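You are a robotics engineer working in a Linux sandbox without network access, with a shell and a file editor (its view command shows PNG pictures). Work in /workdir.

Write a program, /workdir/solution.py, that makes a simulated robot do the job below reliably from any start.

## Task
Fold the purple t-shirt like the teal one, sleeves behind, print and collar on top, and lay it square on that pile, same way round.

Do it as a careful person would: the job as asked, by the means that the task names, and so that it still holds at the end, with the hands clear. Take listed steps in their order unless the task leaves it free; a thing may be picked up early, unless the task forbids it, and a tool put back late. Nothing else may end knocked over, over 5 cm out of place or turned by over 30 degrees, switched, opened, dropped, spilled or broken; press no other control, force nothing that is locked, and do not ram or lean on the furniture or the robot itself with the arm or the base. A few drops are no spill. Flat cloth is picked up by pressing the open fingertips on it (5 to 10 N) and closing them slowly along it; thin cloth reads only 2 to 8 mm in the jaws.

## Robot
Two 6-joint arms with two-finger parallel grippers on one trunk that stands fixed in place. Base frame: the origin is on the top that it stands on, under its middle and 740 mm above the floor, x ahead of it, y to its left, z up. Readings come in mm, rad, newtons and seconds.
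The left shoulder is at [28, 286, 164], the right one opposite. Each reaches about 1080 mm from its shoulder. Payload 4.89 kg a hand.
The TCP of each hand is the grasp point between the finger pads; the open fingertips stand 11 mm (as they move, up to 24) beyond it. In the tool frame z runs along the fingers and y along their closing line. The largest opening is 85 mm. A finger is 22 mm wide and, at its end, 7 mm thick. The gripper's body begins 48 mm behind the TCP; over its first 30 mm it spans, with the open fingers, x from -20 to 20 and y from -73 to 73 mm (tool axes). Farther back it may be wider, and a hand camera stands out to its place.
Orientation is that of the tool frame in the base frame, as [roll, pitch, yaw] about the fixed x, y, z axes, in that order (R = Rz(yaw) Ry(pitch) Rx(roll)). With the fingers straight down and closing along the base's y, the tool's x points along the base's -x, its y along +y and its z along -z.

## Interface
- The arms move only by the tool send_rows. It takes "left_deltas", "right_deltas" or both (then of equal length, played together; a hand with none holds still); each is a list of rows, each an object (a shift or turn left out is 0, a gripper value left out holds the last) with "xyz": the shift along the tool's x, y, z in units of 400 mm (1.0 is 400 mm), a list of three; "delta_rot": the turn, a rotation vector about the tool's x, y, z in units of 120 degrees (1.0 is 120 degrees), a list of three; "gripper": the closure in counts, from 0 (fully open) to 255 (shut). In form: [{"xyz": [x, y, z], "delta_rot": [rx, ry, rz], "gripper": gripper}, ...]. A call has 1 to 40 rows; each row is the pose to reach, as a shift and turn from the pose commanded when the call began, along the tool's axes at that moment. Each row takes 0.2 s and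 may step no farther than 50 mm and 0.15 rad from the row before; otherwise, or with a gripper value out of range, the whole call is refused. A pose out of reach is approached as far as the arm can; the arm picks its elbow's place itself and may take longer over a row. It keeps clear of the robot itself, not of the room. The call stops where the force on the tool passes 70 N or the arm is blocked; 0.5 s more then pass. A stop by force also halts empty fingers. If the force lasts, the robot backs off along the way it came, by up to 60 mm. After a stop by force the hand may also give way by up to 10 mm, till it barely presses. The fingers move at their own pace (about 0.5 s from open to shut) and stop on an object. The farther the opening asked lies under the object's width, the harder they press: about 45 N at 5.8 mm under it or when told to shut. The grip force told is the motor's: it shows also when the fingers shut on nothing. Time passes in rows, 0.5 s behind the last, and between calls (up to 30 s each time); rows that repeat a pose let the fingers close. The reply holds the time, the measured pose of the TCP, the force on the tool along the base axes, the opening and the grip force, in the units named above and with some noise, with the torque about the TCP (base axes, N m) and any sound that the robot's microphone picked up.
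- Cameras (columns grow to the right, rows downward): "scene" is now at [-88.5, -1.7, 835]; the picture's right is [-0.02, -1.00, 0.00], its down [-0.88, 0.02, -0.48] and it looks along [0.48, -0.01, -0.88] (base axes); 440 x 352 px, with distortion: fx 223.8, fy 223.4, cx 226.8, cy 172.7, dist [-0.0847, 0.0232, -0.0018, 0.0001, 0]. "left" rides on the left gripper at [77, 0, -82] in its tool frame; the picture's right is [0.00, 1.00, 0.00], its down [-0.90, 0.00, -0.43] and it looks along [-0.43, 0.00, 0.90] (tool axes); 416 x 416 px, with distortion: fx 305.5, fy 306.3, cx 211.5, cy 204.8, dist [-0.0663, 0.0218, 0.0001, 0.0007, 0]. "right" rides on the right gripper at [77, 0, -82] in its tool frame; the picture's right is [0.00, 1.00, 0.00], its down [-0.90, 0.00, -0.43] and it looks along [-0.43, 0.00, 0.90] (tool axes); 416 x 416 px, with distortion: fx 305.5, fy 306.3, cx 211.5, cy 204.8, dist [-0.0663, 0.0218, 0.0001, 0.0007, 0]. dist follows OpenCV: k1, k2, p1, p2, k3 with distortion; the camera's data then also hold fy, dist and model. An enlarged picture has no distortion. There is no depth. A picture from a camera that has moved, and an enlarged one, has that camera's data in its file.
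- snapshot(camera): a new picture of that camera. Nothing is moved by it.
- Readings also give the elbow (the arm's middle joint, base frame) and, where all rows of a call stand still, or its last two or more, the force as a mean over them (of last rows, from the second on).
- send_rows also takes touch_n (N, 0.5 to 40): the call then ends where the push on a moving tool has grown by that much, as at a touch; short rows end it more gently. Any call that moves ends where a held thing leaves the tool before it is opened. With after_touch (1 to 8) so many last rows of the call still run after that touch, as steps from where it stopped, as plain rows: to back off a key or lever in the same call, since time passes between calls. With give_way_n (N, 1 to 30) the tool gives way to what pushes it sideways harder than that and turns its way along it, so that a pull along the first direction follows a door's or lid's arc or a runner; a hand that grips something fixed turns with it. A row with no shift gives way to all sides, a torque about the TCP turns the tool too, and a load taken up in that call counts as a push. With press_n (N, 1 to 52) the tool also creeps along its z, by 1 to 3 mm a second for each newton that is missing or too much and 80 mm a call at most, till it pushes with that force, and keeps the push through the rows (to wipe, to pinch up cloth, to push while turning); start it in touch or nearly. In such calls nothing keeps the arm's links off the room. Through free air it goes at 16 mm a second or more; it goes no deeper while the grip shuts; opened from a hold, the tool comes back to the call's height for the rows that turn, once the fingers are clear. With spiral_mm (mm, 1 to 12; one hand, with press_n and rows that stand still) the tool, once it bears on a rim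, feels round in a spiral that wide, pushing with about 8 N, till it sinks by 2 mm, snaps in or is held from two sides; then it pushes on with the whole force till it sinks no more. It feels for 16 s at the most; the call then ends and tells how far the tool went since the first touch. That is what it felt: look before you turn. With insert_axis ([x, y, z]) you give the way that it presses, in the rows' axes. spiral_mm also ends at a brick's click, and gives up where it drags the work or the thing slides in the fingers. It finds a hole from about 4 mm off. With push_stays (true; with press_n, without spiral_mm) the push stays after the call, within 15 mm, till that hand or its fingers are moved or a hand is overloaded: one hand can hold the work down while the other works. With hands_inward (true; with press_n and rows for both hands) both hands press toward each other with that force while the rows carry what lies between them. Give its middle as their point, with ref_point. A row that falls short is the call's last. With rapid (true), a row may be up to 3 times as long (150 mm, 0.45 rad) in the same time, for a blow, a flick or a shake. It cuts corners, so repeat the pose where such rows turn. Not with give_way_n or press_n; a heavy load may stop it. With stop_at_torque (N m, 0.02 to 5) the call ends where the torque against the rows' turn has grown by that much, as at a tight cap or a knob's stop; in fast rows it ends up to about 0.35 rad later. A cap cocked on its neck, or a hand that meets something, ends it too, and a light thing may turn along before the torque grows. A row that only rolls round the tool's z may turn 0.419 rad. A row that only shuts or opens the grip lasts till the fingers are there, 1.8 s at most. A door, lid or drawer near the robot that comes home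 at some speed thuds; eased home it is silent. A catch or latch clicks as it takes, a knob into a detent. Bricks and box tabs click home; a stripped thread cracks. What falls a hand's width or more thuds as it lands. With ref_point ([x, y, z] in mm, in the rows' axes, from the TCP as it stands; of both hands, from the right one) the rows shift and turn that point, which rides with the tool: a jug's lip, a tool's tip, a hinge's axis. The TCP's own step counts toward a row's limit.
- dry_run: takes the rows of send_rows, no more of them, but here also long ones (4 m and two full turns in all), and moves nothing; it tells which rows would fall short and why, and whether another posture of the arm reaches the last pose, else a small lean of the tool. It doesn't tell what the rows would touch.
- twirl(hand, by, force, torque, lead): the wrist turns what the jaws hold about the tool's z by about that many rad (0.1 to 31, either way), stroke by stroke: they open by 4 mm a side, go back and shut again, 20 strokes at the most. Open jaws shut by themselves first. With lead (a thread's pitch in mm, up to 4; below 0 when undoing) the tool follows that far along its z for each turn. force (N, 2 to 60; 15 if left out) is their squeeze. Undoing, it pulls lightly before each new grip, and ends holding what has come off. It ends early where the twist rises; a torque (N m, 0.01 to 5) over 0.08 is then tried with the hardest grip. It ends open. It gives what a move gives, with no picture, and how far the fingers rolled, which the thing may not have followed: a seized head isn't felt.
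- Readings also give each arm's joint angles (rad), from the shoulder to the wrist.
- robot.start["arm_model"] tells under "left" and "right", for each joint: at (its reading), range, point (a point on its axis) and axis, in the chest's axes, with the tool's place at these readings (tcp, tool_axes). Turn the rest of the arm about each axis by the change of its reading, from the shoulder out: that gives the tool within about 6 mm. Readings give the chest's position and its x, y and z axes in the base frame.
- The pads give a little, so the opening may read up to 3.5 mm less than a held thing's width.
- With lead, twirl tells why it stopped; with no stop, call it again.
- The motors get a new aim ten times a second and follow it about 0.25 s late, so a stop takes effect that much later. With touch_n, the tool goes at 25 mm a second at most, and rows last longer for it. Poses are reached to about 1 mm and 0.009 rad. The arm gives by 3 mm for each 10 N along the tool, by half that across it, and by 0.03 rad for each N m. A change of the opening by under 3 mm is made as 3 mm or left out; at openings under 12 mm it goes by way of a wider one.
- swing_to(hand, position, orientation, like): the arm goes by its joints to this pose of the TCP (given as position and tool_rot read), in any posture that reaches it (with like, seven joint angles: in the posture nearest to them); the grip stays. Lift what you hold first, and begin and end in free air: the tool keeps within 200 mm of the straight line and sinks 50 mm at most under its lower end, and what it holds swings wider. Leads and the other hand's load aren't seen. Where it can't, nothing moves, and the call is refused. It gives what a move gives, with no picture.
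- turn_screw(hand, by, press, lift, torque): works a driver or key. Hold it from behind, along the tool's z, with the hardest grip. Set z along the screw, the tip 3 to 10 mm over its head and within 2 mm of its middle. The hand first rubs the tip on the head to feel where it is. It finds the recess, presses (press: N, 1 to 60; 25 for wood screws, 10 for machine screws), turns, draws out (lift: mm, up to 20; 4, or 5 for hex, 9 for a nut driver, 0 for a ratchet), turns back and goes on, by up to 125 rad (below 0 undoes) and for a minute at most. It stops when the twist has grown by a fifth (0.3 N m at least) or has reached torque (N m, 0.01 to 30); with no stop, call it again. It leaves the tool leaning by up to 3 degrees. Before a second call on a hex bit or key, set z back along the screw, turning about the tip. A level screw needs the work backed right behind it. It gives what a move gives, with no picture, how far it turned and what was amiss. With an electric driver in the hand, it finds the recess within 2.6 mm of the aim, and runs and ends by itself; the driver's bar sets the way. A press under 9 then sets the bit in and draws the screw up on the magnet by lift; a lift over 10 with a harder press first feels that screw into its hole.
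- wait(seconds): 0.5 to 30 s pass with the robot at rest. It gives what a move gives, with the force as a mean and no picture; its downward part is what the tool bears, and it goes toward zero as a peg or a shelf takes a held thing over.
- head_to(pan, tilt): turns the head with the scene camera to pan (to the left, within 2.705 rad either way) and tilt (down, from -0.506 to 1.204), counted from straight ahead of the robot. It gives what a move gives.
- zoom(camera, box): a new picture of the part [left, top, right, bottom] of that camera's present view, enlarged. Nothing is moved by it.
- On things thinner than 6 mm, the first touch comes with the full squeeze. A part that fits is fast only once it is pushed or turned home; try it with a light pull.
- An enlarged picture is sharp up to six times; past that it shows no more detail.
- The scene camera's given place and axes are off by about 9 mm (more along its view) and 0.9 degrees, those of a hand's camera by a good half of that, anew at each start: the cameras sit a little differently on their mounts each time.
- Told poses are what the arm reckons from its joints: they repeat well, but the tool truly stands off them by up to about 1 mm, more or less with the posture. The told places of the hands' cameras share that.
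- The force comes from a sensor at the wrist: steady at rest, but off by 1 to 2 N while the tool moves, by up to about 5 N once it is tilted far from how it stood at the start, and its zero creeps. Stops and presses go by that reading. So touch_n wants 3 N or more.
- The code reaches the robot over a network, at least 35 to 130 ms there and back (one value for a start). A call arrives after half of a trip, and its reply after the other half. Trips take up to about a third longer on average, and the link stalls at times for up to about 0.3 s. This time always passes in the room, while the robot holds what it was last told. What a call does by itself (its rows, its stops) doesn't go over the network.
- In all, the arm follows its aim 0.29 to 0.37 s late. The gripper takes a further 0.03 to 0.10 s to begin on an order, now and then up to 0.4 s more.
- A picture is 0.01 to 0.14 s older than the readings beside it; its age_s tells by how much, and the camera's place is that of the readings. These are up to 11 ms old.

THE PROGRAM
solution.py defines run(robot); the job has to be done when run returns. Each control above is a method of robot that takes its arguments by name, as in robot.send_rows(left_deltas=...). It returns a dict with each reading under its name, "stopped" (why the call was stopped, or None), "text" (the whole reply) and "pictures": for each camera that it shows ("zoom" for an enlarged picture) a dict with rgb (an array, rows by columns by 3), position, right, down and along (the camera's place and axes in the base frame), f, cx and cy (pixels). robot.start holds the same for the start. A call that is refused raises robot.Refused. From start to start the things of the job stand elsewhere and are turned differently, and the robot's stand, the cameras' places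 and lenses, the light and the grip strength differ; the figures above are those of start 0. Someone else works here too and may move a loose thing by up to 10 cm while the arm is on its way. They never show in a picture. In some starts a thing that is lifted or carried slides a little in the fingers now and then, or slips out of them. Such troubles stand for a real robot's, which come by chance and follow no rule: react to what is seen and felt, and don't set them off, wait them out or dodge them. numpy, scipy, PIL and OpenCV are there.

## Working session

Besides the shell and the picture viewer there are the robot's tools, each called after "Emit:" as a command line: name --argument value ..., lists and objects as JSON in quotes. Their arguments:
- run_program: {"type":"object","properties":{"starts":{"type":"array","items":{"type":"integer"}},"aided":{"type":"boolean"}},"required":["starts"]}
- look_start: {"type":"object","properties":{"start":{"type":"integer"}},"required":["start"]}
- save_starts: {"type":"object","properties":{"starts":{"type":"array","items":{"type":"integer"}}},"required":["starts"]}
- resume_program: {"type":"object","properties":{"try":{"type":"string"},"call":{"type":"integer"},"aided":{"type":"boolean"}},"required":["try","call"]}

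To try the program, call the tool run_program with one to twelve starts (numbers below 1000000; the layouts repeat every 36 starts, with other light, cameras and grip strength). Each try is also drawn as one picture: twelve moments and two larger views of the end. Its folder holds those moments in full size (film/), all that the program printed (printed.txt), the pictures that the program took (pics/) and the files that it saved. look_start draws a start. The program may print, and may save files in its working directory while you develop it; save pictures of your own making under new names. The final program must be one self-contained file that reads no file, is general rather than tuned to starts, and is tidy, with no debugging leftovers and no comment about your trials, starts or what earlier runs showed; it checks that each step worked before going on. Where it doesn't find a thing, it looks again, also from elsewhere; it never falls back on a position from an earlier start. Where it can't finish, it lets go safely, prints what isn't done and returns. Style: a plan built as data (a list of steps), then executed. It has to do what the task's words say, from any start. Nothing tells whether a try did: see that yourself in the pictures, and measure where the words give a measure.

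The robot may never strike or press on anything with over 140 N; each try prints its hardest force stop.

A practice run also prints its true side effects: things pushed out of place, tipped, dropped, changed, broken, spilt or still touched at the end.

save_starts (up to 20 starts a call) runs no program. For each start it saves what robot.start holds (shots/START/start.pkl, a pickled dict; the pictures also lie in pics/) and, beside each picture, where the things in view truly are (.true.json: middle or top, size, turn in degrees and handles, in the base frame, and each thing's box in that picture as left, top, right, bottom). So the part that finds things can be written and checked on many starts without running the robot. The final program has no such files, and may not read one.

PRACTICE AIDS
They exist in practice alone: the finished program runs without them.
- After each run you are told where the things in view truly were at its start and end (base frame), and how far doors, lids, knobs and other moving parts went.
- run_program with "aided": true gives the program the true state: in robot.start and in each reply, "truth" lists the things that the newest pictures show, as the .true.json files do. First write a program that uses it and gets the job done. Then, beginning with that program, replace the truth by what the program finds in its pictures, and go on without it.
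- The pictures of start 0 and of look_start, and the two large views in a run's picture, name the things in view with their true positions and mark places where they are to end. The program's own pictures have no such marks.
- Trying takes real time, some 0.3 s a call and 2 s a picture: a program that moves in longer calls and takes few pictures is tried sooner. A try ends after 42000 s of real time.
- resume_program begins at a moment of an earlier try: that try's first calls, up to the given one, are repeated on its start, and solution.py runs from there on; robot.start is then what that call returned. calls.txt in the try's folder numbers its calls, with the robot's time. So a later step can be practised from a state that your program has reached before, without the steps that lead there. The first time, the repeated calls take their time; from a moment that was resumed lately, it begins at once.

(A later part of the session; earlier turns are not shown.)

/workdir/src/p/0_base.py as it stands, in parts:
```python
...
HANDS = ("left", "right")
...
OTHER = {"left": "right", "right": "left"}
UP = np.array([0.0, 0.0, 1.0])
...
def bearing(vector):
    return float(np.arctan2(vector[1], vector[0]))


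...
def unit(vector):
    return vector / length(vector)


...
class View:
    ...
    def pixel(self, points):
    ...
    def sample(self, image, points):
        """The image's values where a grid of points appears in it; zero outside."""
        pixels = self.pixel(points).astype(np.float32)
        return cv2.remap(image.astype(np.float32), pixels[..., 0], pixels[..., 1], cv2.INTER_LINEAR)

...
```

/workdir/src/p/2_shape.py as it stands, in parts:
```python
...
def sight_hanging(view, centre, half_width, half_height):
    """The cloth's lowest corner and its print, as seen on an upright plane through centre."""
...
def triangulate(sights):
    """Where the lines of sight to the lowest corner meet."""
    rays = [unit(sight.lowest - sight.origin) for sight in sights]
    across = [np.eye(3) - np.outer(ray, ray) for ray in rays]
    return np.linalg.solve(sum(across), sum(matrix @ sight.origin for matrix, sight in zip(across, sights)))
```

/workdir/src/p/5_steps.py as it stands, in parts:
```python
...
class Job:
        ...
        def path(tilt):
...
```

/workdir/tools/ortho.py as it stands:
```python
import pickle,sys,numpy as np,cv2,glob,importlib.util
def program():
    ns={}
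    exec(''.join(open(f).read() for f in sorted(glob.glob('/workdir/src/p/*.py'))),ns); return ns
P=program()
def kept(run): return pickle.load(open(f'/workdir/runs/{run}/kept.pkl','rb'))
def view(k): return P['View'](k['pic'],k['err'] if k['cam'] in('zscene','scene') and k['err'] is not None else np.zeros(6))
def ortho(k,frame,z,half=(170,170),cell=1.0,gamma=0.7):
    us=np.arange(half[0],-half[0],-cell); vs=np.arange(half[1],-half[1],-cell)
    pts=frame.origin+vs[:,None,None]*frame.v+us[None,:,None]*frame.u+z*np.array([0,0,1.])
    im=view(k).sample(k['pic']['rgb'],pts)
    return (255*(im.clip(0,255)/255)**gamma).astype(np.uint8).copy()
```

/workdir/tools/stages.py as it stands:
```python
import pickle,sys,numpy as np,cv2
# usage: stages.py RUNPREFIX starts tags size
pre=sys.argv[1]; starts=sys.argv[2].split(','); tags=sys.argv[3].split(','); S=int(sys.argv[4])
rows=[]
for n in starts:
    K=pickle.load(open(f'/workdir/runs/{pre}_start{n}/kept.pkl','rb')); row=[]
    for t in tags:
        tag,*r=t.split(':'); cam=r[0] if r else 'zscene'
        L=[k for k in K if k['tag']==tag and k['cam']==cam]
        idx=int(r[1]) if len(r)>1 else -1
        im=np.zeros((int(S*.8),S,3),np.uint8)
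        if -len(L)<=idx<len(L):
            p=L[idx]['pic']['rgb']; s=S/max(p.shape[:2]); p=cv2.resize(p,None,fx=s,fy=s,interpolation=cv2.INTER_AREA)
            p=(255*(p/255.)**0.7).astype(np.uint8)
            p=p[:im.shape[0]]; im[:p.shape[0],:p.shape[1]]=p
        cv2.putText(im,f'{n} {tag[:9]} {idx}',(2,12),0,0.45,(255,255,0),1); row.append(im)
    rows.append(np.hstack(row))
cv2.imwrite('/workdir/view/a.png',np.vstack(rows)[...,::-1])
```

Emit:
run_program --starts '[2,7,12,13,15,29,32,18,21,5,26,30]' --aided true

```text
start 2: the program ran to its end; ended at 276 s after 187 calls; force stops 0; side effects: none; picture: runs/016_start2/film.png
truly, at the start (base frame, mm): purple t-shirt middle [257.0, -36.0, 24.0], its own corners (two of the hem, then the upper outer ends) [[288.0, -38.0, 1.0], [270.0, -20.0, 1.0], [203.0, -45.0, 1.0], [295.0, 37.0, 7.0]], the middle of its top edge [240.0, -95.0, 10.0], 23% lying open
truly, at the end (base frame, mm): purple t-shirt middle [254.0, -118.0, 14.0], its own corners (two of the hem, then the upper outer ends) [[348.0, 17.0, 2.0], [326.0, -289.0, 11.0], [247.0, -313.0, 4.0], [258.0, 122.0, 1.0]], the middle of its top edge [211.0, -109.0, 6.0], 41% lying open; folded teal t-shirt middle [125.0, 217.0, 31.0], turned 106.0 degrees; folded yellow t-shirt middle [126.0, 209.0, 10.0], turned 104.0 degrees
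Could not lay it out: a move fell short (out of reach).
Could not take it by both sleeves: the hands did not get both sleeves.
Could not lay it out: a move fell short (out of reach).
Not done: lay it out; see the hem lie flat; turn it onto its face; see it lie spread; fold in the left side; see the left side folded; fold in the right side; see both sides folded; fold up the hem; see the packet's size; lay it on the pile; see it lie square, print up.

start 7: the program ran to its end; ended at 603 s after 368 calls; force stops 0; side effects: purple tee is still touched; picture: runs/016_start7/film.png
truly, at the start (base frame, mm): purple t-shirt middle [233.0, -93.0, 24.0], its own corners (two of the hem, then the upper outer ends) [[260.0, -79.0, 1.0], [236.0, -72.0, 1.0], [190.0, -126.0, 1.0], [231.0, -10.0, 7.0]], the middle of its top edge [246.0, -152.0, 10.0], 23% lying open
truly, at the end (base frame, mm): purple t-shirt middle [276.0, -188.0, 40.0], its own corners (two of the hem, then the upper outer ends) [[246.0, -168.0, 52.0], [253.0, -226.0, 145.0], [283.0, -221.0, 13.0], [297.0, -59.0, 1.0]], the middle of its top edge [281.0, -172.0, 7.0], 20% lying open; folded teal t-shirt middle [202.0, 119.0, 31.0], turned 83.0 degrees; folded yellow t-shirt middle [204.0, 122.0, 10.0], turned 80.0 degrees
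Could not take it by both sleeves: the hands did not get both sleeves.
Could not take it by both sleeves: the cloth slipped out of the left hand.
Could not take it by both sleeves: the cloth slipped out of the left hand.
Not done: take it by both sleeves; lay it out; see the hem lie flat; turn it onto its face; see it lie spread; fold in the left side; see the left side folded; fold in the right side; see both sides folded; fold up the hem; see the packet's size; lay it on the pile; see it lie square, print up.

start 12: the program ran to its end; ended at 161 s after 95 calls; force stops 0; side effects: none; picture: runs/016_start12/film.png
truly, at the start (base frame, mm): purple t-shirt middle [270.0, -157.0, 24.0], its own corners (two of the hem, then the upper outer ends) [[299.0, -148.0, 1.0], [276.0, -137.0, 1.0], [222.0, -182.0, 1.0], [282.0, -75.0, 7.0]], the middle of its top edge [272.0, -217.0, 10.0], 23% lying open; folded teal t-shirt middle [207.0, 218.0, 31.0], turned 71.0 degrees; folded yellow t-shirt middle [209.0, 212.0, 10.0], turned 69.0 degrees
truly, at the end (base frame, mm): purple t-shirt middle [248.0, 198.0, 58.0], its own corners (two of the hem, then the upper outer ends) [[160.0, 192.0, 43.0], [183.0, 230.0, 43.0], [270.0, 201.0, 43.0], [245.0, 186.0, 43.0]], the middle of its top edge [141.0, 242.0, 43.0], 26% lying open
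The purple t-shirt lies folded on the pile.

start 13: the program ran to its end; ended at 576 s after 367 calls; force stops 0; side effects: none; picture: runs/016_start13/film.png
truly, at the start (base frame, mm): purple t-shirt middle [236.0, -50.0, 24.0], its own corners (two of the hem, then the upper outer ends) [[262.0, -34.0, 1.0], [237.0, -29.0, 1.0], [197.0, -88.0, 1.0], [225.0, 32.0, 7.0]], the middle of its top edge [256.0, -107.0, 10.0], 23% lying open
truly, at the end (base frame, mm): purple t-shirt middle [265.0, -139.0, 29.0], its own corners (two of the hem, then the upper outer ends) [[270.0, -180.0, 83.0], [304.0, -202.0, 2.0], [227.0, -247.0, 1.0], [332.0, -85.0, 1.0]], the middle of its top edge [206.0, -83.0, 2.0], 22% lying open; folded teal t-shirt middle [198.0, 222.0, 31.0], turned 95.0 degrees; folded yellow t-shirt middle [198.0, 215.0, 10.0], turned 93.0 degrees
Could not lay it out: a move fell short (out of reach).
Could not lay it out: a move fell short (out of reach).
Could not take it by both sleeves: the hands did not get both sleeves.
Not done: take it by both sleeves; lay it out; see the hem lie flat; turn it onto its face; see it lie spread; fold in the left side; see the left side folded; fold in the right side; see both sides folded; fold up the hem; see the packet's size; lay it on the pile; see it lie square, print up.

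start 15: the program ran to its end; ended at 958 s after 632 calls; force stops 0; side effects: none; picture: runs/016_start15/film.png
truly, at the start (base frame, mm): purple t-shirt middle [229.0, -34.0, 24.0], its own corners (two of the hem, then the upper outer ends) [[259.0, -28.0, 1.0], [237.0, -15.0, 1.0], [179.0, -56.0, 1.0], [248.0, 46.0, 7.0]], the middle of its top edge [227.0, -95.0, 10.0], 23% lying open
truly, at the end (base frame, mm): purple t-shirt middle [257.0, -86.0, 30.0], its own corners (two of the hem, then the upper outer ends) [[194.0, -58.0, 2.0], [135.0, -75.0, 4.0], [291.0, -34.0, 1.0], [304.0, -86.0, 1.0]], the middle of its top edge [248.0, -60.0, 19.0], 17% lying open
Could not lay it out: a move fell short (out of reach).
Could not take it by both sleeves: the hands did not get both sleeves.
Could not take it by both sleeves: the hands did not get both sleeves.
Not done: take it by both sleeves; lay it out; see the hem lie flat; turn it onto its face; see it lie spread; fold in the left side; see the left side folded; fold in the right side; see both sides folded; fold up the hem; see the packet's size; lay it on the pile; see it lie square, print up.

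start 29: the program ran to its end; ended at 119 s after 209 calls; force stops 0; side effects: none; picture: runs/016_start29/film.png
truly, at the start (base frame, mm): purple t-shirt middle [156.0, -90.0, 24.0], its own corners (two of the hem, then the upper outer ends) [[185.0, -80.0, 1.0], [162.0, -70.0, 1.0], [110.0, -118.0, 1.0], [164.0, -8.0, 7.0]], the middle of its top edge [162.0, -151.0, 10.0], 23% lying open; folded teal t-shirt middle [241.0, 245.0, 31.0], turned 91.0 degrees; folded yellow t-shirt middle [243.0, 242.0, 10.0], turned 89.0 degrees
truly, at the end (base frame, mm): purple t-shirt middle [265.0, -139.0, 11.0], its own corners (two of the hem, then the upper outer ends) [[363.0, -266.0, 4.0], [359.0, -86.0, 24.0], [220.0, -83.0, 35.0], [313.0, -289.0, 6.0]], the middle of its top edge [384.0, -107.0, 4.0], 36% lying open; folded teal t-shirt middle [241.0, 245.0, 31.0], turned 91.0 degrees; folded yellow t-shirt middle [243.0, 242.0, 10.0], turned 89.0 degrees
Could not fold in the left side: a move fell short (stopped in row 9 (left hand): the arm was blocked (arm near the other arm); the commanded pose is now the measured one).
Could not see the left side folded: a move fell short (out of reach).
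Could not hang the shirt from one hand: a move fell short (out of reach).
Not done: hang the shirt from one hand; take it by both sleeves; lay it out; see the hem lie flat; turn it onto its face; see it lie spread; fold in the left side; see the left side folded; fold in the right side; see both sides folded; fold up the hem; see the packet's size; lay it on the pile; see it lie square, print up.

start 32: the program ran to its end; ended at 29 s after 36 calls; force stops 0; side effects: none; picture: runs/016_start32/film.png
truly, at the start (base frame, mm): purple t-shirt middle [179.0, -66.0, 24.0], its own corners (two of the hem, then the upper outer ends) [[206.0, -53.0, 1.0], [182.0, -46.0, 1.0], [136.0, -99.0, 1.0], [178.0, 16.0, 7.0]], the middle of its top edge [191.0, -126.0, 10.0], 23% lying open
truly, at the end (base frame, mm): purple t-shirt middle [179.0, -66.0, 24.0], its own corners (two of the hem, then the upper outer ends) [[206.0, -53.0, 1.0], [182.0, -46.0, 1.0], [136.0, -99.0, 1.0], [178.0, 16.0, 7.0]], the middle of its top edge [191.0, -126.0, 10.0], 23% lying open
Could not find the pile and room to fold: the teal shirt's print is not in sight.
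Could not find the pile and room to fold: the teal shirt's print is not in sight.
Could not find the pile and room to fold: the teal shirt's print is not in sight.
Not done: find the pile and room to fold; hang the shirt from one hand; take it by both sleeves; lay it out; see the hem lie flat; turn it onto its face; see it lie spread; fold in the left side; see the left side folded; fold in the right side; see both sides folded; fold up the hem; see the packet's size; lay it on the pile; see it lie square, print up.

start 18: the program ran to its end; ended at 151 s after 92 calls; force stops 1, the hardest at 108 N; side effects: none; picture: runs/016_start18/film.png
truly, at the start (base frame, mm): purple t-shirt middle [121.0, 156.0, 24.0], its own corners (two of the hem, then the upper outer ends) [[97.0, 137.0, 1.0], [122.0, 135.0, 1.0], [157.0, 197.0, 1.0], [140.0, 75.0, 7.0]], the middle of its top edge [96.0, 211.0, 10.0], 23% lying open
truly, at the end (base frame, mm): purple t-shirt middle [417.0, 114.0, 15.0], its own corners (two of the hem, then the upper outer ends) [[335.0, 90.0, 27.0], [401.0, 4.0, 12.0], [604.0, 262.0, 12.0], [402.0, -38.0, 15.0]], the middle of its top edge [376.0, 156.0, 2.0], 38% lying open; folded teal t-shirt middle [269.0, -278.0, 31.0], turned -121.0 degrees; folded yellow t-shirt middle [267.0, -269.0, 10.0], turned -123.0 degrees
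Could not lay it out: a move fell short (out of reach).
Could not see the hem lie flat: the hem does not lie flat.
Could not hang the shirt from one hand: a move fell short (stopped in row 9 (left hand): the force on the tool passed its limit at 108 N (the readings are from after the stop) (hand on the other arm); the commanded pose is now the measured one).
Not done: hang the shirt from one hand; take it by both sleeves; lay it out; see the hem lie flat; turn it onto its face; see it lie spread; fold in the left side; see the left side folded; fold in the right side; see both sides folded; fold up the hem; see the packet's size; lay it on the pile; see it lie square, print up.

start 21: the program ran to its end; ended at 569 s after 344 calls; force stops 0; side effects: none; picture: runs/016_start21/film.png
truly, at the start (base frame, mm): purple t-shirt middle [131.0, 156.0, 24.0], its own corners (two of the hem, then the upper outer ends) [[106.0, 138.0, 1.0], [131.0, 136.0, 1.0], [167.0, 196.0, 1.0], [146.0, 75.0, 7.0]], the middle of its top edge [108.0, 213.0, 10.0], 24% lying open; folded teal t-shirt middle [250.0, -232.0, 31.0], turned -107.0 degrees; folded yellow t-shirt middle [248.0, -227.0, 10.0], turned -110.0 degrees
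truly, at the end (base frame, mm): purple t-shirt middle [364.0, 118.0, 36.0], its own corners (two of the hem, then the upper outer ends) [[333.0, 142.0, 68.0], [401.0, 169.0, 59.0], [305.0, 6.0, 1.0], [373.0, 189.0, 1.0]], the middle of its top edge [394.0, 118.0, 1.0], 18% lying open; folded teal t-shirt middle [250.0, -232.0, 31.0], turned -107.0 degrees; folded yellow t-shirt middle [248.0, -227.0, 10.0], turned -110.0 degrees
Could not lay it out: a move fell short (out of reach).
Could not see it lie spread: a sleeve is hidden under the shirt.
Could not take it by both sleeves: the hands did not get both sleeves.
Not done: take it by both sleeves; lay it out; see the hem lie flat; turn it onto its face; see it lie spread; fold in the left side; see the left side folded; fold in the right side; see both sides folded; fold up the hem; see the packet's size; lay it on the pile; see it lie square, print up.

start 5: the program ran to its end; ended at 185 s after 112 calls; force stops 0; side effects: none; picture: runs/016_start5/film.png
truly, at the start (base frame, mm): purple t-shirt middle [320.0, -120.0, 24.0], its own corners (two of the hem, then the upper outer ends) [[349.0, -111.0, 1.0], [326.0, -100.0, 1.0], [271.0, -145.0, 1.0], [333.0, -38.0, 7.0]], the middle of its top edge [322.0, -180.0, 10.0], 24% lying open
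truly, at the end (base frame, mm): purple t-shirt middle [303.0, 245.0, 56.0], its own corners (two of the hem, then the upper outer ends) [[204.0, 169.0, 46.0], [201.0, 267.0, 45.0], [288.0, 206.0, 72.0], [261.0, 251.0, 46.0]], the middle of its top edge [190.0, 217.0, 43.0], 27% lying open
The purple t-shirt lies folded on the pile.

start 26: the program ran to its end; ended at 203 s after 108 calls; force stops 0; side effects: none; picture: runs/016_start26/film.png
truly, at the start (base frame, mm): purple t-shirt middle [260.0, 73.0, 24.0], its own corners (two of the hem, then the upper outer ends) [[290.0, 77.0, 1.0], [269.0, 91.0, 1.0], [208.0, 55.0, 1.0], [285.0, 151.0, 7.0]], the middle of its top edge [253.0, 13.0, 10.0], 23% lying open; folded teal t-shirt middle [297.0, 379.0, 31.0], turned 60.0 degrees; folded yellow t-shirt middle [299.0, 370.0, 10.0], turned 58.0 degrees
truly, at the end (base frame, mm): purple t-shirt middle [314.0, 366.0, 57.0], its own corners (two of the hem, then the upper outer ends) [[192.0, 345.0, 43.0], [257.0, 442.0, 52.0], [265.0, 375.0, 53.0], [299.0, 412.0, 50.0]], the middle of its top edge [214.0, 433.0, 43.0], 29% lying open
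The purple t-shirt lies folded on the pile.

start 30: the program ran to its end; ended at 172 s after 99 calls; force stops 0; side effects: none; picture: runs/016_start30/film.png
truly, at the start (base frame, mm): purple t-shirt middle [246.0, -111.0, 24.0], its own corners (two of the hem, then the upper outer ends) [[275.0, -104.0, 1.0], [253.0, -92.0, 1.0], [197.0, -136.0, 1.0], [260.0, -30.0, 7.0]], the middle of its top edge [246.0, -172.0, 10.0], 24% lying open; folded teal t-shirt middle [208.0, 208.0, 31.0], turned 61.0 degrees; folded yellow t-shirt middle [210.0, 199.0, 10.0], turned 58.0 degrees
truly, at the end (base frame, mm): purple t-shirt middle [228.0, 195.0, 55.0], its own corners (two of the hem, then the upper outer ends) [[122.0, 229.0, 53.0], [155.0, 293.0, 54.0], [216.0, 165.0, 55.0], [223.0, 249.0, 50.0]], the middle of its top edge [130.0, 248.0, 58.0], 26% lying open
The purple t-shirt lies folded on the pile.
```

```bash
cd /workdir && for n in 2 13 15 18 21 12; do echo "== $n"; grep -E "^site|^lay_out|^!!" runs/016_start$n/log.txt | head -7 | cut -c1-150; done; echo; grep -E "^(fold_left|check_left|!!|hang_up)" runs/016_start29/log.txt | tail -12| cut -c1-200; grep dry runs/016_start29/log.txt | cut -c1-110 | sed 's/[0-9.]\+/N/g' | sort | uniq -c | sort -rn | head -5; echo; grep -v dry runs/016_start18/log.txt | tail -14 | cut -c1-200
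```

```text
== 2
site 448.0 [124. 215.   0.] -2.81 [   0. -104.    0.] 0.0
lay_out send_rows 12  t 49.6 real 687  l[544, 119, 379] w4.1 r[541, -328, 377] w3.6
lay_out send_rows 18  t 53.7 real 783  l[174, 91, 79] w4.1 r[174, -300, 94] w3.6
!! lay_out Trouble('a move fell short (out of reach)')
lay_out send_rows 3  t 54.9 real 822  l[260, 91, 99] w4.1 r[260, -299, 100] w3.6
lay_out send_rows 4  t 56.8 real 847  l[260, 91, 190] w40.1 r[260, -299, 190] w39.6
!! take_sleeves Trouble('the hands did not get both sleeves')
== 13
site 450.0 [198. 219.   0.] -3.03 [   0. -152.    0.] 0.0
lay_out send_rows 13  t 47.8 real 616  l[545, 100, 379] w2.7 r[546, -340, 380] w3.6
lay_out send_rows 18  t 51.9 real 682  l[175, 75, 79] w2.7 r[175, -316, 93] w3.6
!! lay_out Trouble('a move fell short (out of reach)')
lay_out send_rows 3  t 53.4 real 720  l[260, 43, 100] w2.7 r[261, -348, 100] w3.6
lay_out send_rows 4  t 55.4 real 752  l[259, 43, 190] w39.9 r[260, -348, 189] w39.6
lay_out send_rows 15  t 238.5 real 3581  l[401, 24, 243] w3.6 r[383, -185, 561] w2.4
== 15
site 400.0 [211. 231.   0.] -3.18 [ -48. -168.    0.] 0.14
lay_out send_rows 13  t 45.5 real 566  l[495, 102, 379] w3.2 r[495, -342, 377] w3.5
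lay_out send_rows 17  t 49.5 real 634  l[175, 75, 80] w3.2 r[174, -314, 94] w3.5
!! lay_out Trouble('a move fell short (out of reach)')
lay_out send_rows 2  t 50.8 real 655  l[209, 63, 100] w3.2 r[209, -327, 99] w3.5
lay_out send_rows 4  t 52.5 real 671  l[210, 63, 190] w40.3 r[208, -327, 189] w40.3
!! take_sleeves Trouble('the hands did not get both sleeves')
== 18
site 648.0 [ 265. -273.    0.] -0.53 [592.  88.   0.] 3.0
lay_out send_rows 12  t 63.6 real 830  l[261, 224, 516] w2.9 r[256, -70, 257] w3.5
!! lay_out Trouble('a move fell short (out of reach)')
lay_out send_rows 11  t 64.5 real 846  l[264, 225, 516] w2.9 r[294, -46, 257] w3.5
lay_out send_rows 4  t 66.5 real 868  l[264, 226, 606] w40.0 r[294, -46, 347] w40.3
lay_out send_rows 13  t 117.3 real 1649  l[176, 344, 378] w3.5 r[175, -114, 379] w1.6
lay_out send_rows 17  t 121.5 real 1751  l[561, 310, 79] w3.5 r[560, -79, 79] w1.6
== 21
site 652.0 [ 246. -230.    0.] -0.27 [600.  96.   0.] 3.0
lay_out send_rows 13  t 61.5 real 799  l[273, 219, 522] w2.8 r[263, -63, 262] w4.0
!! lay_out Trouble('a move fell short (out of reach)')
lay_out send_rows 11  t 62.5 real 828  l[276, 220, 522] w2.8 r[301, -35, 261] w4.0
lay_out send_rows 4  t 64.4 real 856  l[275, 220, 612] w39.5 r[300, -36, 352] w40.0
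lay_out send_rows 12  t 124.1 real 1837  l[174, 336, 380] w3.2 r[175, -97, 379] w2.5
lay_out send_rows 17  t 128.2 real 1958  l[559, 317, 79] w3.2 r[560, -75, 78] w2.5
== 12
site 446.0 [206. 215.   0.] 2.84 [   0. -176.    0.] 0.0
lay_out send_rows 13  t 49.0 real 634  l[542, 97, 379] w4.0 r[543, -338, 380] w4.0
lay_out send_rows 18  t 53.2 real 704  l[175, 75, 79] w4.0 r[177, -317, 89] w4.0
lay_out send_rows 4  t 54.8 real 726  l[175, 76, 169] w50.4 r[177, -317, 179] w50.4
site 446.0 [206. 216.   0.] 2.85 [   0. -176.    0.] 0.0

hang_up send_rows 26  t 33.4 real 432  l[296, 160, 313] w85.3 r[291, -62, 617] w3.6
fold_left send_rows 11  t 95.7 real 1231 stopped in row 9 (left hand): the arm was blocked (arm near the other arm); the commanded pose is now the measured one l[323, 90, 190] w32.0 r[404, -29, 186] w
!! fold_left Trouble('a move fell short (stopped in row 9 (left hand): the arm was blocked (arm near the other arm); the commanded pose is now the measured one)')
fold_left send_rows 11  t 106.2 real 1257  l[229, 56, 70] w32.0 r[358, 17, 73] w32.4
fold_left send_rows 3  t 108.6 real 1289  l[229, 56, 28] w32.0 r[358, 17, 31] w32.4
fold_left send_rows 6 P t 112.4 real 1410  l[230, 55, 28] w3.6 r[357, 17, 26] w2.2
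fold_left send_rows 8  t 114.7 real 1503  l[226, -128, 40] w3.6 r[356, -78, 40] w2.2
fold_left send_rows 4  t 115.8 real 1536  l[226, -141, 55] w24.5 r[356, -83, 45] w24.1
check_left send_rows 14  t 117.3 real 1571  l[233, -135, 165] w24.5 r[375, -90, 180] w24.1
!! check_left Trouble('a move fell short (out of reach)')
hang_up send_rows 12  t 118.5 real 1573  l[250, -120, 175] w24.5 r[392, -97, 199] w24.1
!! hang_up Trouble('a move fell short (out of reach)')
     21    dry: left hand would fall short: row N (row N: the arm would meet the other arm; short by N mm and N
     19    dry: left hand would fall short: row N, N, N, N, N (row N: the arm would meet the other arm; short by
     18    dry: left hand would fall short: row N, N, N, N, N, N (row N: the arm would meet the other arm; shor
     18    dry: left hand would fall short: row N, N, N, N (row N: the arm would meet the other arm; short by N
     16    dry: left hand would fall short: row N, N, N, N, N, N (row N: the arm would meet the other arm; short 

lay_out send_rows 13  t 117.3 real 1649  l[176, 344, 378] w3.5 r[175, -114, 379] w1.6
lay_out send_rows 17  t 121.5 real 1751  l[561, 310, 79] w3.5 r[560, -79, 79] w1.6
lay_out send_rows 4  t 123.4 real 1779  l[561, 310, 168] w50.4 r[560, -79, 169] w50.4
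check_hem send_rows 11  t 126.4 real 1782  l[561, 169, 380] w50.4 r[560, -170, 380] w50.4
!! check_hem Trouble('the hem does not lie flat')
hang_up send_rows 11  t 129.8 real 1787  l[427, 190, 369] w85.1 r[462, -140, 313] w85.1
hang_up send_rows 4  t 131.5 real 1789  l[427, 90, 370] w85.1 r[462, -140, 313] w85.1
hang_up send_rows 8  t 134.2 real 1792  l[547, -96, 71] w45.1
hang_up send_rows 3  t 136.6 real 1812  l[547, -95, 29] w45.1
hang_up send_rows 6 P t 144.2 real 1987  l[547, -96, 27] w3.5
hang_up send_rows 27  t 146.4 real 2032 stopped in row 9 (left hand): the force on the tool passed its limit at 108 N (the readings are from after the stop) (hand on the other arm); the commanded pose
!! hang_up Trouble('a move fell short (stopped in row 9 (left hand): the force on the tool passed its limit at 108 N (the readings are from after the stop) (hand on the other arm); the commanded pose 
hang_up send_rows 10  t 149.2 real 2078  l[338, 119, 90] w3.5
hang_up send_rows 4  t 150.7 real 2094  l[338, 118, 179] w40.8
```

```bash
cd /workdir && for n in 2 13 15 18 21; do grep -n -i "short" runs/016_start$n/calls.txt | head -2 | cut -c1-400; done; head -5 runs/016_start2/calls.txt; ls runs/016_start2
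```

```text
1 1.2 s head_to
2 1.2 s snapshot
3 4.5 s send_rows
4 4.6 s zoom
5 4.7 s zoom
calls.txt
film
film.png
kept.pkl
log.txt
pics
printed.txt
solution.py
```

```bash
cd /workdir && python3 tools/packs.py 016 5,26,30,12 4 && cp view/b.png view/b1.png && python3 tools/stages.py 016 12 check_hem:zscene:-1,turn_over:zscene:-1,check_spread:zscene:-1,check_left:zscene:-1 264 && cp view/a.png view/a1.png && python3 tools/stages.py 016 32 calibrate:scene:0,survey:zscene:1,survey:zscene:2,survey:zscene:0 264 && python3 -c "
import cv2,numpy as np
cv2.imwrite('view/a.png',np.vstack([cv2.imread('view/'+f) for f in ('b1.png','a1.png','a.png')]))"
```

```text
5 u -87.0 101.0 v -103.0 neck [  8. 101.] top 79.0 hem [[58, 97], [-38, 80]]
26 u -85.0 100.0 v -114.0 neck [-5. 99.] top 80.0 hem [[82, 74], [-35, 66]]
30 u -86.0 91.0 v -113.0 neck [ 3. 88.] top 79.0 hem [[23, 85], [-49, 88]]
12 u -82.0 102.0 v -137.0 neck [-1. 70.] top 84.0 hem [[40, 36], [-4, 27]]
```

View /workdir/view/a.png

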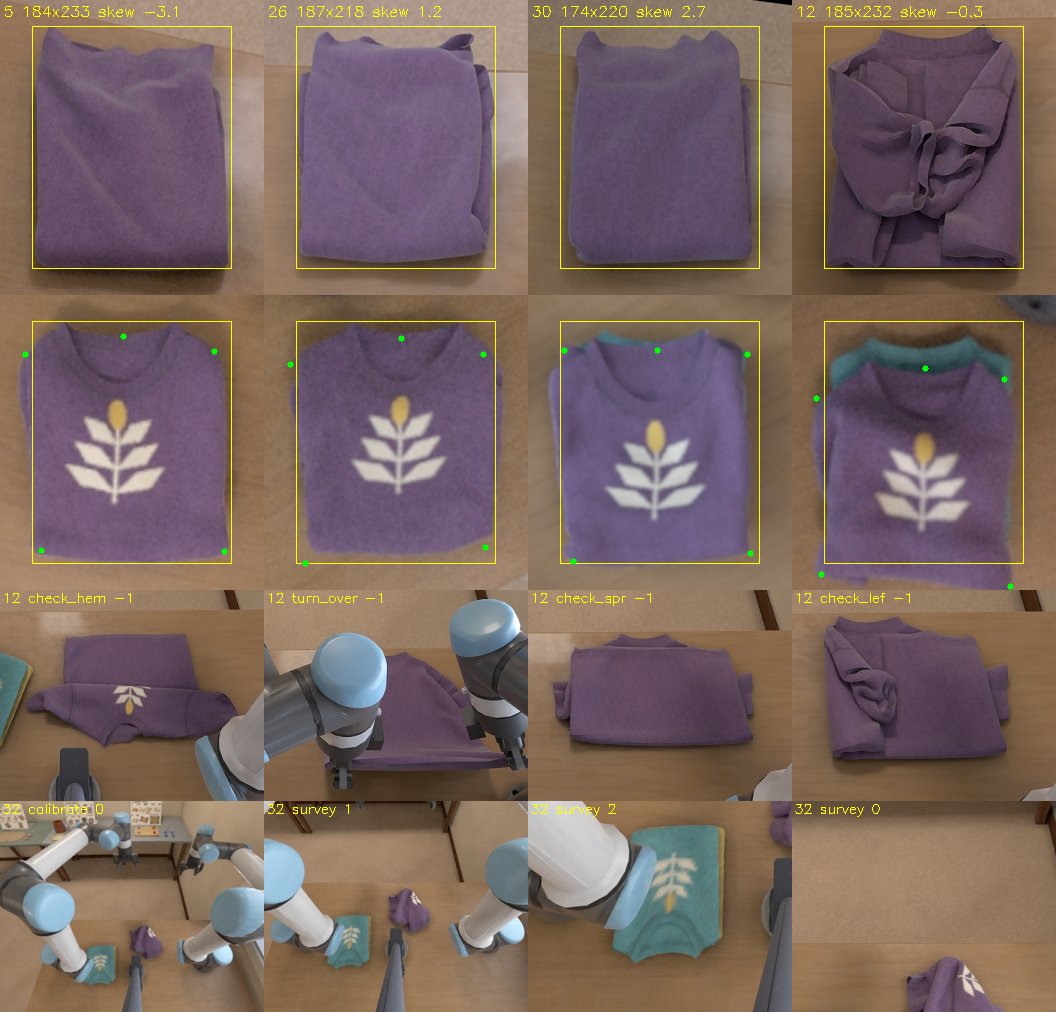

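```bash
cd /workdir && grep -E "^stack" runs/016_start12/log.txt | cut -c1-130;  grep -E "^stack" runs/016_start5/log.txt | cut -c1-130; cat > tools/hang.py <<'E'
import sys; sys.path.insert(0,'/workdir/tools')
from ortho import *
globals().update({k:v for k,v in P.items() if not k.startswith('__')})
# hang.py RUN start: one line per look round (3 sights)
K=kept(f'{sys.argv[1]}_start{sys.argv[2]}'); lim=float(sys.argv[3]) if len(sys.argv)>3 else 1e9
row=[]
for k in K:
    if k['t']>lim: break
    if k['tag']=='take_sleeves' and k['cam'] in HANDS:
        H,r=k['cmd'][OTHER[k['cam']]]; me=k['cmd'][k['cam']][0]
        if me[2]<300 or me[2]>325: print('      approach',me.round()); continue
        try: s=sight_hanging(view(k),H-350*UP,200,250)
        except Trouble as e: print(e); continue
        row.append(s)
        if len(row)==3:
            t=k['truth']; d=[int(H[2]-c[2]) for c in t['own_corners']+[t['neck']]] if t else None
            print(int(k['t']),OTHER[k['cam']][0],'head',round(bearing(-r.apply([1,0,0])),1),'drop(hem,hem,sl,sl,neck)',d,'area',[int(s.print_area) for s in row],'h',[int(np.nan_to_num(H[2]-s.print_height)) for s in row],'tip',(triangulate(row)-H).round().astype(int)); row=[]
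    elif k['tag']=='hang_up' and k['cam']=='zscene' and k is not None: row=[]; print('--',end='')
E
python3 tools/hang.py 016 7 330
```

```text
stack send_rows 12  t 128.6 real 1816  l[212, -115, 78] w46.4 r[214, -248, 79] w46.4
stack send_rows 3  t 131.1 real 1851  l[212, -114, 36] w46.8 r[214, -248, 37] w46.4
stack send_rows 6 P t 139.5 real 2167  l[213, -116, 32] w6.0 r[215, -248, 32] w6.4
stack send_rows 9  t 142.1 real 2248  l[311, -114, 340] w4.4 r[315, -245, 341] w4.0
stack send_rows 16  t 146.4 real 2383  l[93, 323, 332] w4.0 r[48, 198, 333] w4.0
stack send_rows 17  t 150.7 real 2527  l[325, 250, 81] w4.0 r[284, 126, 81] w4.0
stack send_rows 4  t 152.5 real 2579  l[354, 242, 164] w28.0 r[314, 116, 164] w28.0
stack send_rows 10  t 151.2 real 2002  l[337, -22, 76] w46.0 r[311, -150, 79] w45.6
stack send_rows 3  t 154.5 real 2059  l[337, -21, 35] w46.0 r[312, -150, 37] w45.6
stack send_rows 6 P t 163.0 real 2348  l[337, -22, 33] w8.0 r[312, -150, 32] w7.2
stack send_rows 9  t 165.6 real 2446  l[437, -47, 343] w7.6 r[404, -176, 336] w7.2
stack send_rows 15  t 169.7 real 2543  l[129, 272, 337] w7.2 r[158, 145, 330] w6.8
stack send_rows 17  t 173.9 real 2658  l[372, 332, 80] w7.2 r[398, 203, 82] w6.8
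stack send_rows 4  t 175.6 real 2687  l[402, 339, 164] w28.0 r[427, 209, 165] w28.0
----38 r head 0.3 drop(hem,hem,sl,sl,neck) [456, 370, 95, 347, 111] area [0, 0, 0] h [0, 0, 0] tip [ -42   20 -473]
50 r head -2.9 drop(hem,hem,sl,sl,neck) [464, 371, 92, 358, 116] area [252, 0, 0] h [368, 0, 0] tip [   7  -18 -477]
60 r head 2.6 drop(hem,hem,sl,sl,neck) [463, 371, 89, 357, 116] area [0, 0, 0] h [0, 0, 0] tip [  21    9 -463]
69 r head 1.9 drop(hem,hem,sl,sl,neck) [463, 371, 90, 357, 116] area [0, 0, 0] h [0, 0, 0] tip [  10  -23 -471]
82 r head -1.1 drop(hem,hem,sl,sl,neck) [464, 370, 94, 358, 116] area [0, 0, 0] h [0, 0, 0] tip [  10   38 -467]
88 r head -1.1 drop(hem,hem,sl,sl,neck) [464, 370, 94, 358, 116] area [0, 0, 0] h [0, 0, 0] tip [  10   38 -467]
      approach [367.  65. 177.]
110 l head -0.3 drop(hem,hem,sl,sl,neck) [-1, 232, 459, 304, 408] area [301, 2173, 3485] h [260, 278, 273] tip [  18  -37 -442]
      approach [416. -66. 209.]
137 r head 0.3 drop(hem,hem,sl,sl,neck) [409, 316, 75, 284, 46] area [0, 0, 0] h [0, 0, 0] tip [  54   69 -408]
149 r head -2.9 drop(hem,hem,sl,sl,neck) [416, 321, 76, 289, 48] area [0, 0, 0] h [0, 0, 0] tip [ -67  -40 -412]
159 r head 1.9 drop(hem,hem,sl,sl,neck) [418, 322, 75, 292, 49] area [274, 0, 0] h [290, 0, 0] tip [ -70   45 -419]
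169 r head 1.1 drop(hem,hem,sl,sl,neck) [419, 322, 75, 293, 49] area [0, 0, 389] h [0, 0, 289] tip [ -20   81 -418]
178 r head 1.8 drop(hem,hem,sl,sl,neck) [420, 323, 76, 293, 49] area [297, 0, 0] h [291, 0, 0] tip [ -68   46 -421]
188 r head 1.2 drop(hem,hem,sl,sl,neck) [420, 322, 75, 293, 49] area [0, 0, 371] h [0, 0, 289] tip [ -21   80 -419]
197 r head 1.8 drop(hem,hem,sl,sl,neck) [420, 323, 75, 293, 48] area [312, 0, 0] h [291, 0, 0] tip [ -68   44 -422]
      approach [270.  73. 220.]
224 l head -0.4 drop(hem,hem,sl,sl,neck) [10, 252, 478, 289, 394] area [2151, 2268, 562] h [279, 282, 314] tip [   7  -17 -463]
      approach [383. -38. 179.]
247 r head 0.3 drop(hem,hem,sl,sl,neck) [439, 308, 45, 301, 39] area [0, 0, 0] h [0, 0, 0] tip [  -6   35 -436]
260 r head -2.9 drop(hem,hem,sl,sl,neck) [445, 311, 44, 322, 59] area [0, 0, 0] h [0, 0, 0] tip [  -1    1 -440]
270 r head 1.9 drop(hem,hem,sl,sl,neck) [447, 313, 45, 326, 63] area [0, 0, 0] h [0, 0, 0] tip [  -2   -5 -442]
282 r head -1.2 drop(hem,hem,sl,sl,neck) [446, 313, 45, 331, 68] area [0, 0, 0] h [0, 0, 0] tip [ -17    3 -440]
289 r head -1.2 drop(hem,hem,sl,sl,neck) [446, 313, 45, 331, 68] area [0, 0, 0] h [0, 0, 0] tip [ -17    3 -440]
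      approach [321.  32. 200.]
316 l head -0.4 drop(hem,hem,sl,sl,neck) [26, 270, 474, 306, 417] area [0, 0, 1847] h [0, 0, 283] tip [  17  -22 -471]
325 l head -1.1 drop(hem,hem,sl,sl,neck) [26, 272, 477, 308, 418] area [1064, 2315, 3431] h [286, 284, 284] tip [   8  -51 -460]
      approach [354. -78. 182.]
```

```bash
cd /workdir && cat > /tmp/hv.py <<'E'
import sys; sys.path.insert(0,'/workdir/tools')
from ortho import *
globals().update({k:v for k,v in P.items() if not k.startswith('__')})
I=[]
for n in (7,13,15,21,2):
    K=kept(f'016_start{n}'); last=-99; cnt=0
    for i,k in enumerate(K):
        if k['tag']=='take_sleeves' and k['cam'] in HANDS and k['truth']:
            H=k['cmd'][OTHER[k['cam']]][0]; t=k['truth']; d=[H[2]-c[2] for c in t['own_corners']]
            if min(d[:2])<40 and 300<k['cmd'][k['cam']][0][2]<325 and k['t']>last+40 and cnt<2:
                last=k['t']; cnt+=1
                for kk in (K[i],K[i+2]):
                    V=view(kk); c=H-300*UP; a=unit(np.cross(UP,c-V.origin))
                    pl=c+np.arange(120,-220,-1.)[:,None,None]*UP-np.arange(-110,110,1.)[None,:,None]*a
                    im=(255*(V.sample(kk['pic']['rgb'],pl).clip(0,255)/255)**0.6).astype(np.uint8).copy()
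                    px=V.pixel(pl)
                    for j,q in enumerate(kk['truth']['own_corners']+[kk['truth']['neck']]):
                        e=np.linalg.norm(px-V.pixel(np.array(q)),axis=-1); y,x=np.unravel_index(e.argmin(),e.shape)
                        if e.min()<3: cv2.putText(im,'HHSSN'[j],(int(x)-5,int(y)+5),0,0.5,(255,255,0),2)
                    cv2.putText(im,f'{n} {k["t"]:.0f}',(2,12),0,0.45,(0,255,0),1); I.append(im)
I=I[:16]; I+=[I[0]*0]*(-len(I)%8)
cv2.imwrite('/workdir/view/a.png',np.vstack([np.hstack(I[i:i+8]) for i in range(0,len(I),8)])[...,::-1])
E
python3 /tmp/hv.py; grep -B3 -A1 "slipped" runs/016_start7/log.txt | grep -v dry | cut -c1-140; grep -E "^hang_up" runs/016_start7/log.txt | head -7 | cut -c1-140
```

```text
take_sleeves send_rows 5  t 492.3 real 5911  r[439, -135, 312] w84.7
take_sleeves send_rows 5  t 494.1 real 5923  r[514, -72, 313] w84.7
take_sleeves send_rows 33  t 498.3 real 5951 stopped in row 17 (left hand): the held thing left the tool; the commanded pose is now the meas
!! take_sleeves Trouble('the cloth slipped out of the left hand')
hang_up send_rows 12  t 501.4 real 5963  l[560, 171, 380] w0.0 r[560, -170, 380] w84.7
--
take_sleeves send_rows 3  t 590.4 real 6781  r[391, 108, 277] w76.0
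take_sleeves send_rows 1  t 592.3 real 6832  r[390, 109, 277] w1.5
take_sleeves send_rows 18  t 596.8 real 6944 stopped in row 18 (left hand): the held thing left the tool; the commanded pose is now the meas
!! take_sleeves Trouble('the cloth slipped out of the left hand')
take_sleeves send_rows 15  t 600.8 real 7016  r[257, -210, 100] w1.5
hang_up send_rows 11  t 13.4 real 22  l[430, 140, 313] w85.1 r[217, -135, 369] w85.1
hang_up send_rows 4  t 15.1 real 24  l[430, 140, 313] w85.1 r[217, -35, 370] w85.1
hang_up send_rows 8  t 17.7 real 40  r[197, -195, 69] w45.2
hang_up send_rows 3  t 20.1 real 121  r[197, -194, 28] w45.2
hang_up send_rows 6 P t 27.6 real 419  r[198, -194, 28] w4.9
hang_up send_rows 26  t 33.6 real 513  l[344, 159, 313] w85.1 r[336, -60, 619] w4.6
hang_up send_rows 10  t 353.3 real 4864  l[560, 169, 379] w60.8 r[559, -171, 378] w39.9
```

View /workdir/view/a.png

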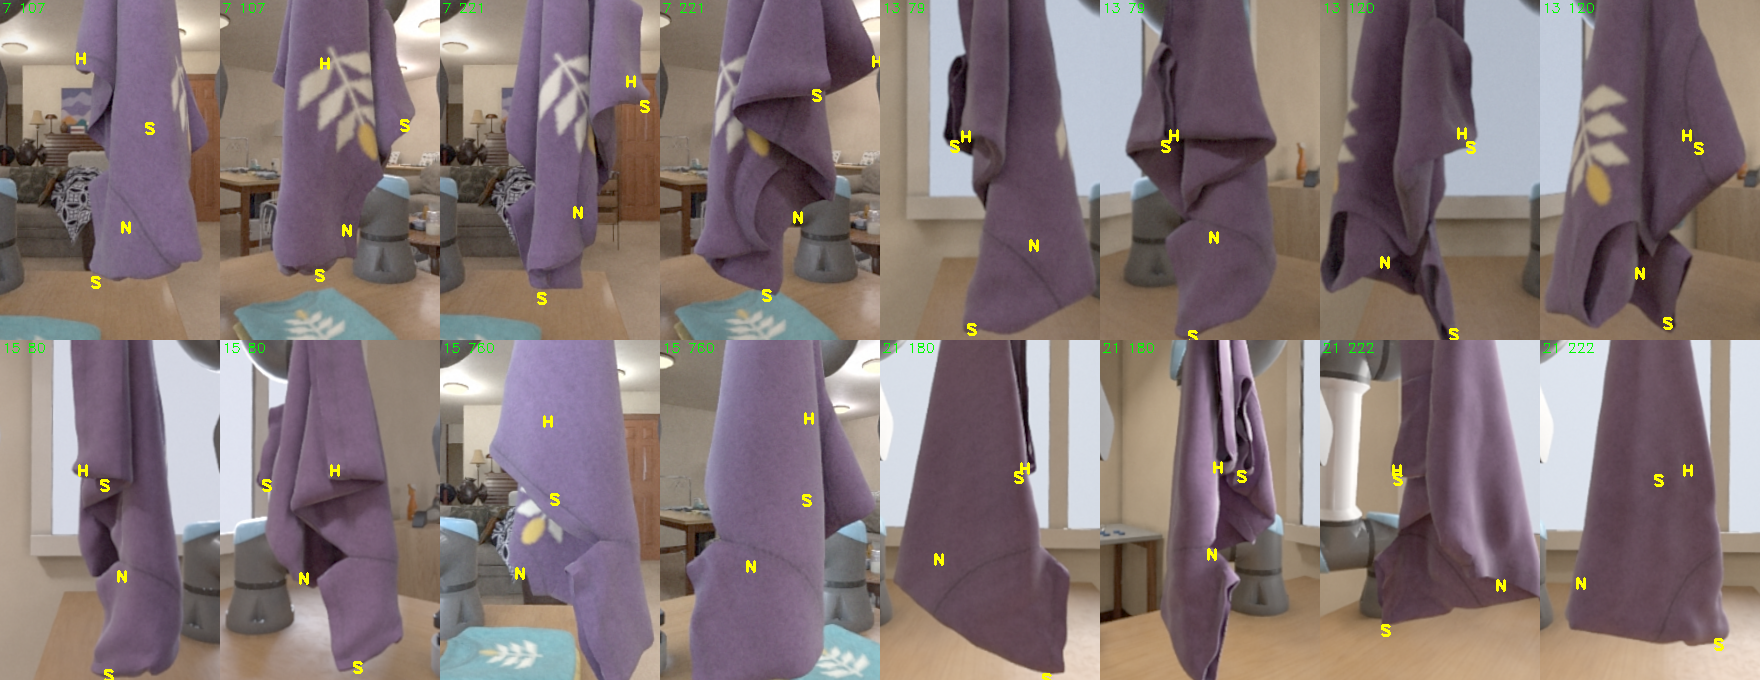

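```bash
cd /workdir && sed -i "s/'drop(hem,hem,sl,sl,neck)',//; s/print('      approach',me.round()); continue/continue/" tools/hang.py && for n in 13 21 2; do echo == $n; python3 tools/hang.py 016 $n 420 | awk '{k=$2 $5; if (k!=p || 1) print; p=k}' | cut -c1-120 | awk 'BEGIN{p=""} {h=$2; if(h!=p){if(last!="" && cnt>1)print "   ..." last; print; cnt=0} last=$0; cnt++; p=h} END{print "   ..." last}'; done
```

```text
== 13
----39 r head 0.4 [292, 451, 455, 26, 257] area [510, 1541, 2027] h [199, 197, 198] tip [  68   11 -468]
   ...123 r head -2.8 [25, 314, 510, 327, 434] area [0, 711, 1856] h [0, 313, 311] tip [ -16    2 -519]
148 l head -0.3 [462, 290, 34, 448, 227] area [0, 0, 0] h [0, 0, 0] tip [  43  -62 -459]
   ...190 l head 1.1 [465, 295, 35, 452, 232] area [0, 0, 0] h [0, 0, 0] tip [  68   35 -468]
214 r head 0.4 [7, 205, 453, 27, 243] area [0, 0, 0] h [0, 0, 0] tip [  87   57 -458]
   ...418 r head -1.2 [18, 301, 517, 339, 444] area [0, 0, 0] h [0, 0, 0] tip [ -60 -168 -605]
== 21
----38 l head -0.3 [307, 469, 467, 24, 260] area [0, 0, 0] h [0, 0, 0] tip [  81  -46 -460]
   ...242 l head 1.1 [11, 309, 493, 319, 414] area [0, 0, 0] h [0, 0, 0] tip [  48   42 -498]
265 r head 0.4 [433, 281, 41, 371, 129] area [0, 0, 0] h [0, 0, 0] tip [  62   25 -438]
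   ...306 r head -1.1 [438, 285, 41, 375, 129] area [0, 0, 0] h [0, 0, 0] tip [  31  -55 -440]
332 l head -0.3 [32, 217, 459, 318, 416] area [0, 0, 0] h [0, 0, 0] tip [  60  -34 -459]
   ...373 l head 1.2 [32, 226, 466, 327, 426] area [0, 0, 0] h [0, 0, 0] tip [  55   39 -467]
397 r head 0.4 [445, 285, 47, 399, 164] area [0, 0, 0] h [0, 0, 0] tip [  55   37 -445]
   ...419 r head 1.9 [454, 295, 46, 406, 169] area [0, 0, 0] h [0, 0, 0] tip [  -8   51 -461]
== 2
----37 r head 0.3 [299, 454, 458, 48, 259] area [2958, 2988, 2202] h [208, 204, 207] tip [  27   38 -475]
   ...228 r head 0.3 [340, 229, 175, 370, 288] area [389, 843, 333] h [161, 156, 154] tip [  12   80 -378]
252 l head -0.3 [274, 457, 452, 6, 220] area [393, 549, 382] h [429, 166, 195] tip [  58  -32 -451]
   ...261 l head -1.1 [274, 457, 452, 6, 219] area [1167, 740, 1842] h [172, 193, 189] tip [  26  -55 -455]
```

```bash
cd /workdir && python3 tools/hang.py 016 13 215 | cut -c1-110; echo; python3 tools/hang.py 016 21 245 | cut -c1-110
```

```text
----39 r head 0.4 [292, 451, 455, 26, 257] area [510, 1541, 2027] h [199, 197, 198] tip [  68   11 -468]
----82 r head 0.4 [25, 315, 509, 326, 432] area [0, 0, 0] h [0, 0, 0] tip [ -13  -28 -530]
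94 r head -2.9 [25, 314, 510, 327, 433] area [0, 589, 1683] h [0, 314, 311] tip [ -15    4 -519]
104 r head -2.8 [25, 314, 510, 327, 434] area [0, 603, 1658] h [0, 313, 305] tip [ -16    1 -519]
114 r head -2.8 [25, 314, 510, 327, 434] area [0, 672, 1791] h [0, 312, 309] tip [ -16    2 -519]
123 r head -2.8 [25, 314, 510, 327, 434] area [0, 711, 1856] h [0, 313, 311] tip [ -16    2 -519]
148 l head -0.3 [462, 290, 34, 448, 227] area [0, 0, 0] h [0, 0, 0] tip [  43  -62 -459]
161 l head 2.9 [464, 292, 36, 450, 229] area [0, 0, 0] h [0, 0, 0] tip [ -11   12 -459]
171 l head -1.9 [465, 294, 37, 452, 230] area [0, 0, 0] h [0, 0, 0] tip [ -82   21 -488]
184 l head 1.1 [465, 295, 35, 452, 232] area [0, 0, 0] h [0, 0, 0] tip [  67   36 -468]
190 l head 1.1 [465, 295, 35, 452, 232] area [0, 0, 0] h [0, 0, 0] tip [  68   35 -468]
214 r head 0.4 [7, 205, 453, 27, 243] area [0, 0, 0] h [0, 0, 0] tip [  87   57 -458]

----38 l head -0.3 [307, 469, 467, 24, 260] area [0, 0, 0] h [0, 0, 0] tip [  81  -46 -460]
50 l head 2.9 [308, 471, 468, 23, 261] area [2403, 2972, 1662] h [220, 221, 225] tip [  12  -38 -471]
----93 l head -0.4 [338, 475, 435, 21, 211] area [0, 0, 0] h [0, 0, 0] tip [  -4  -57 -468]
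105 l head 2.9 [339, 477, 439, 24, 215] area [643, 0, 0] h [201, 0, 0] tip [ -74  168 -521]
114 l head -2.6 [339, 477, 439, 23, 215] area [1449, 1134, 684] h [194, 193, 189] tip [ -40   27 -478]
----183 l head -0.4 [10, 309, 488, 316, 410] area [0, 254, 270] h [0, 231, 179] tip [  46  -42 -488]
192 l head -1.0 [9, 308, 488, 316, 410] area [0, 0, 0] h [0, 0, 0] tip [   4  -71 -483]
203 l head 2.9 [7, 309, 492, 319, 414] area [0, 0, 0] h [0, 0, 0] tip [  27   43 -475]
214 l head -1.8 [8, 309, 492, 319, 414] area [0, 0, 272] h [0, 0, 365] tip [ -63  -10 -491]
223 l head -2.5 [7, 309, 492, 319, 414] area [0, 0, 0] h [0, 0, 0] tip [ -91  194 -542]
236 l head 1.1 [11, 309, 493, 319, 414] area [0, 0, 0] h [0, 0, 0] tip [  48   39 -498]
242 l head 1.1 [11, 309, 493, 319, 414] area [0, 0, 0] h [0, 0, 0] tip [  48   42 -498]
```

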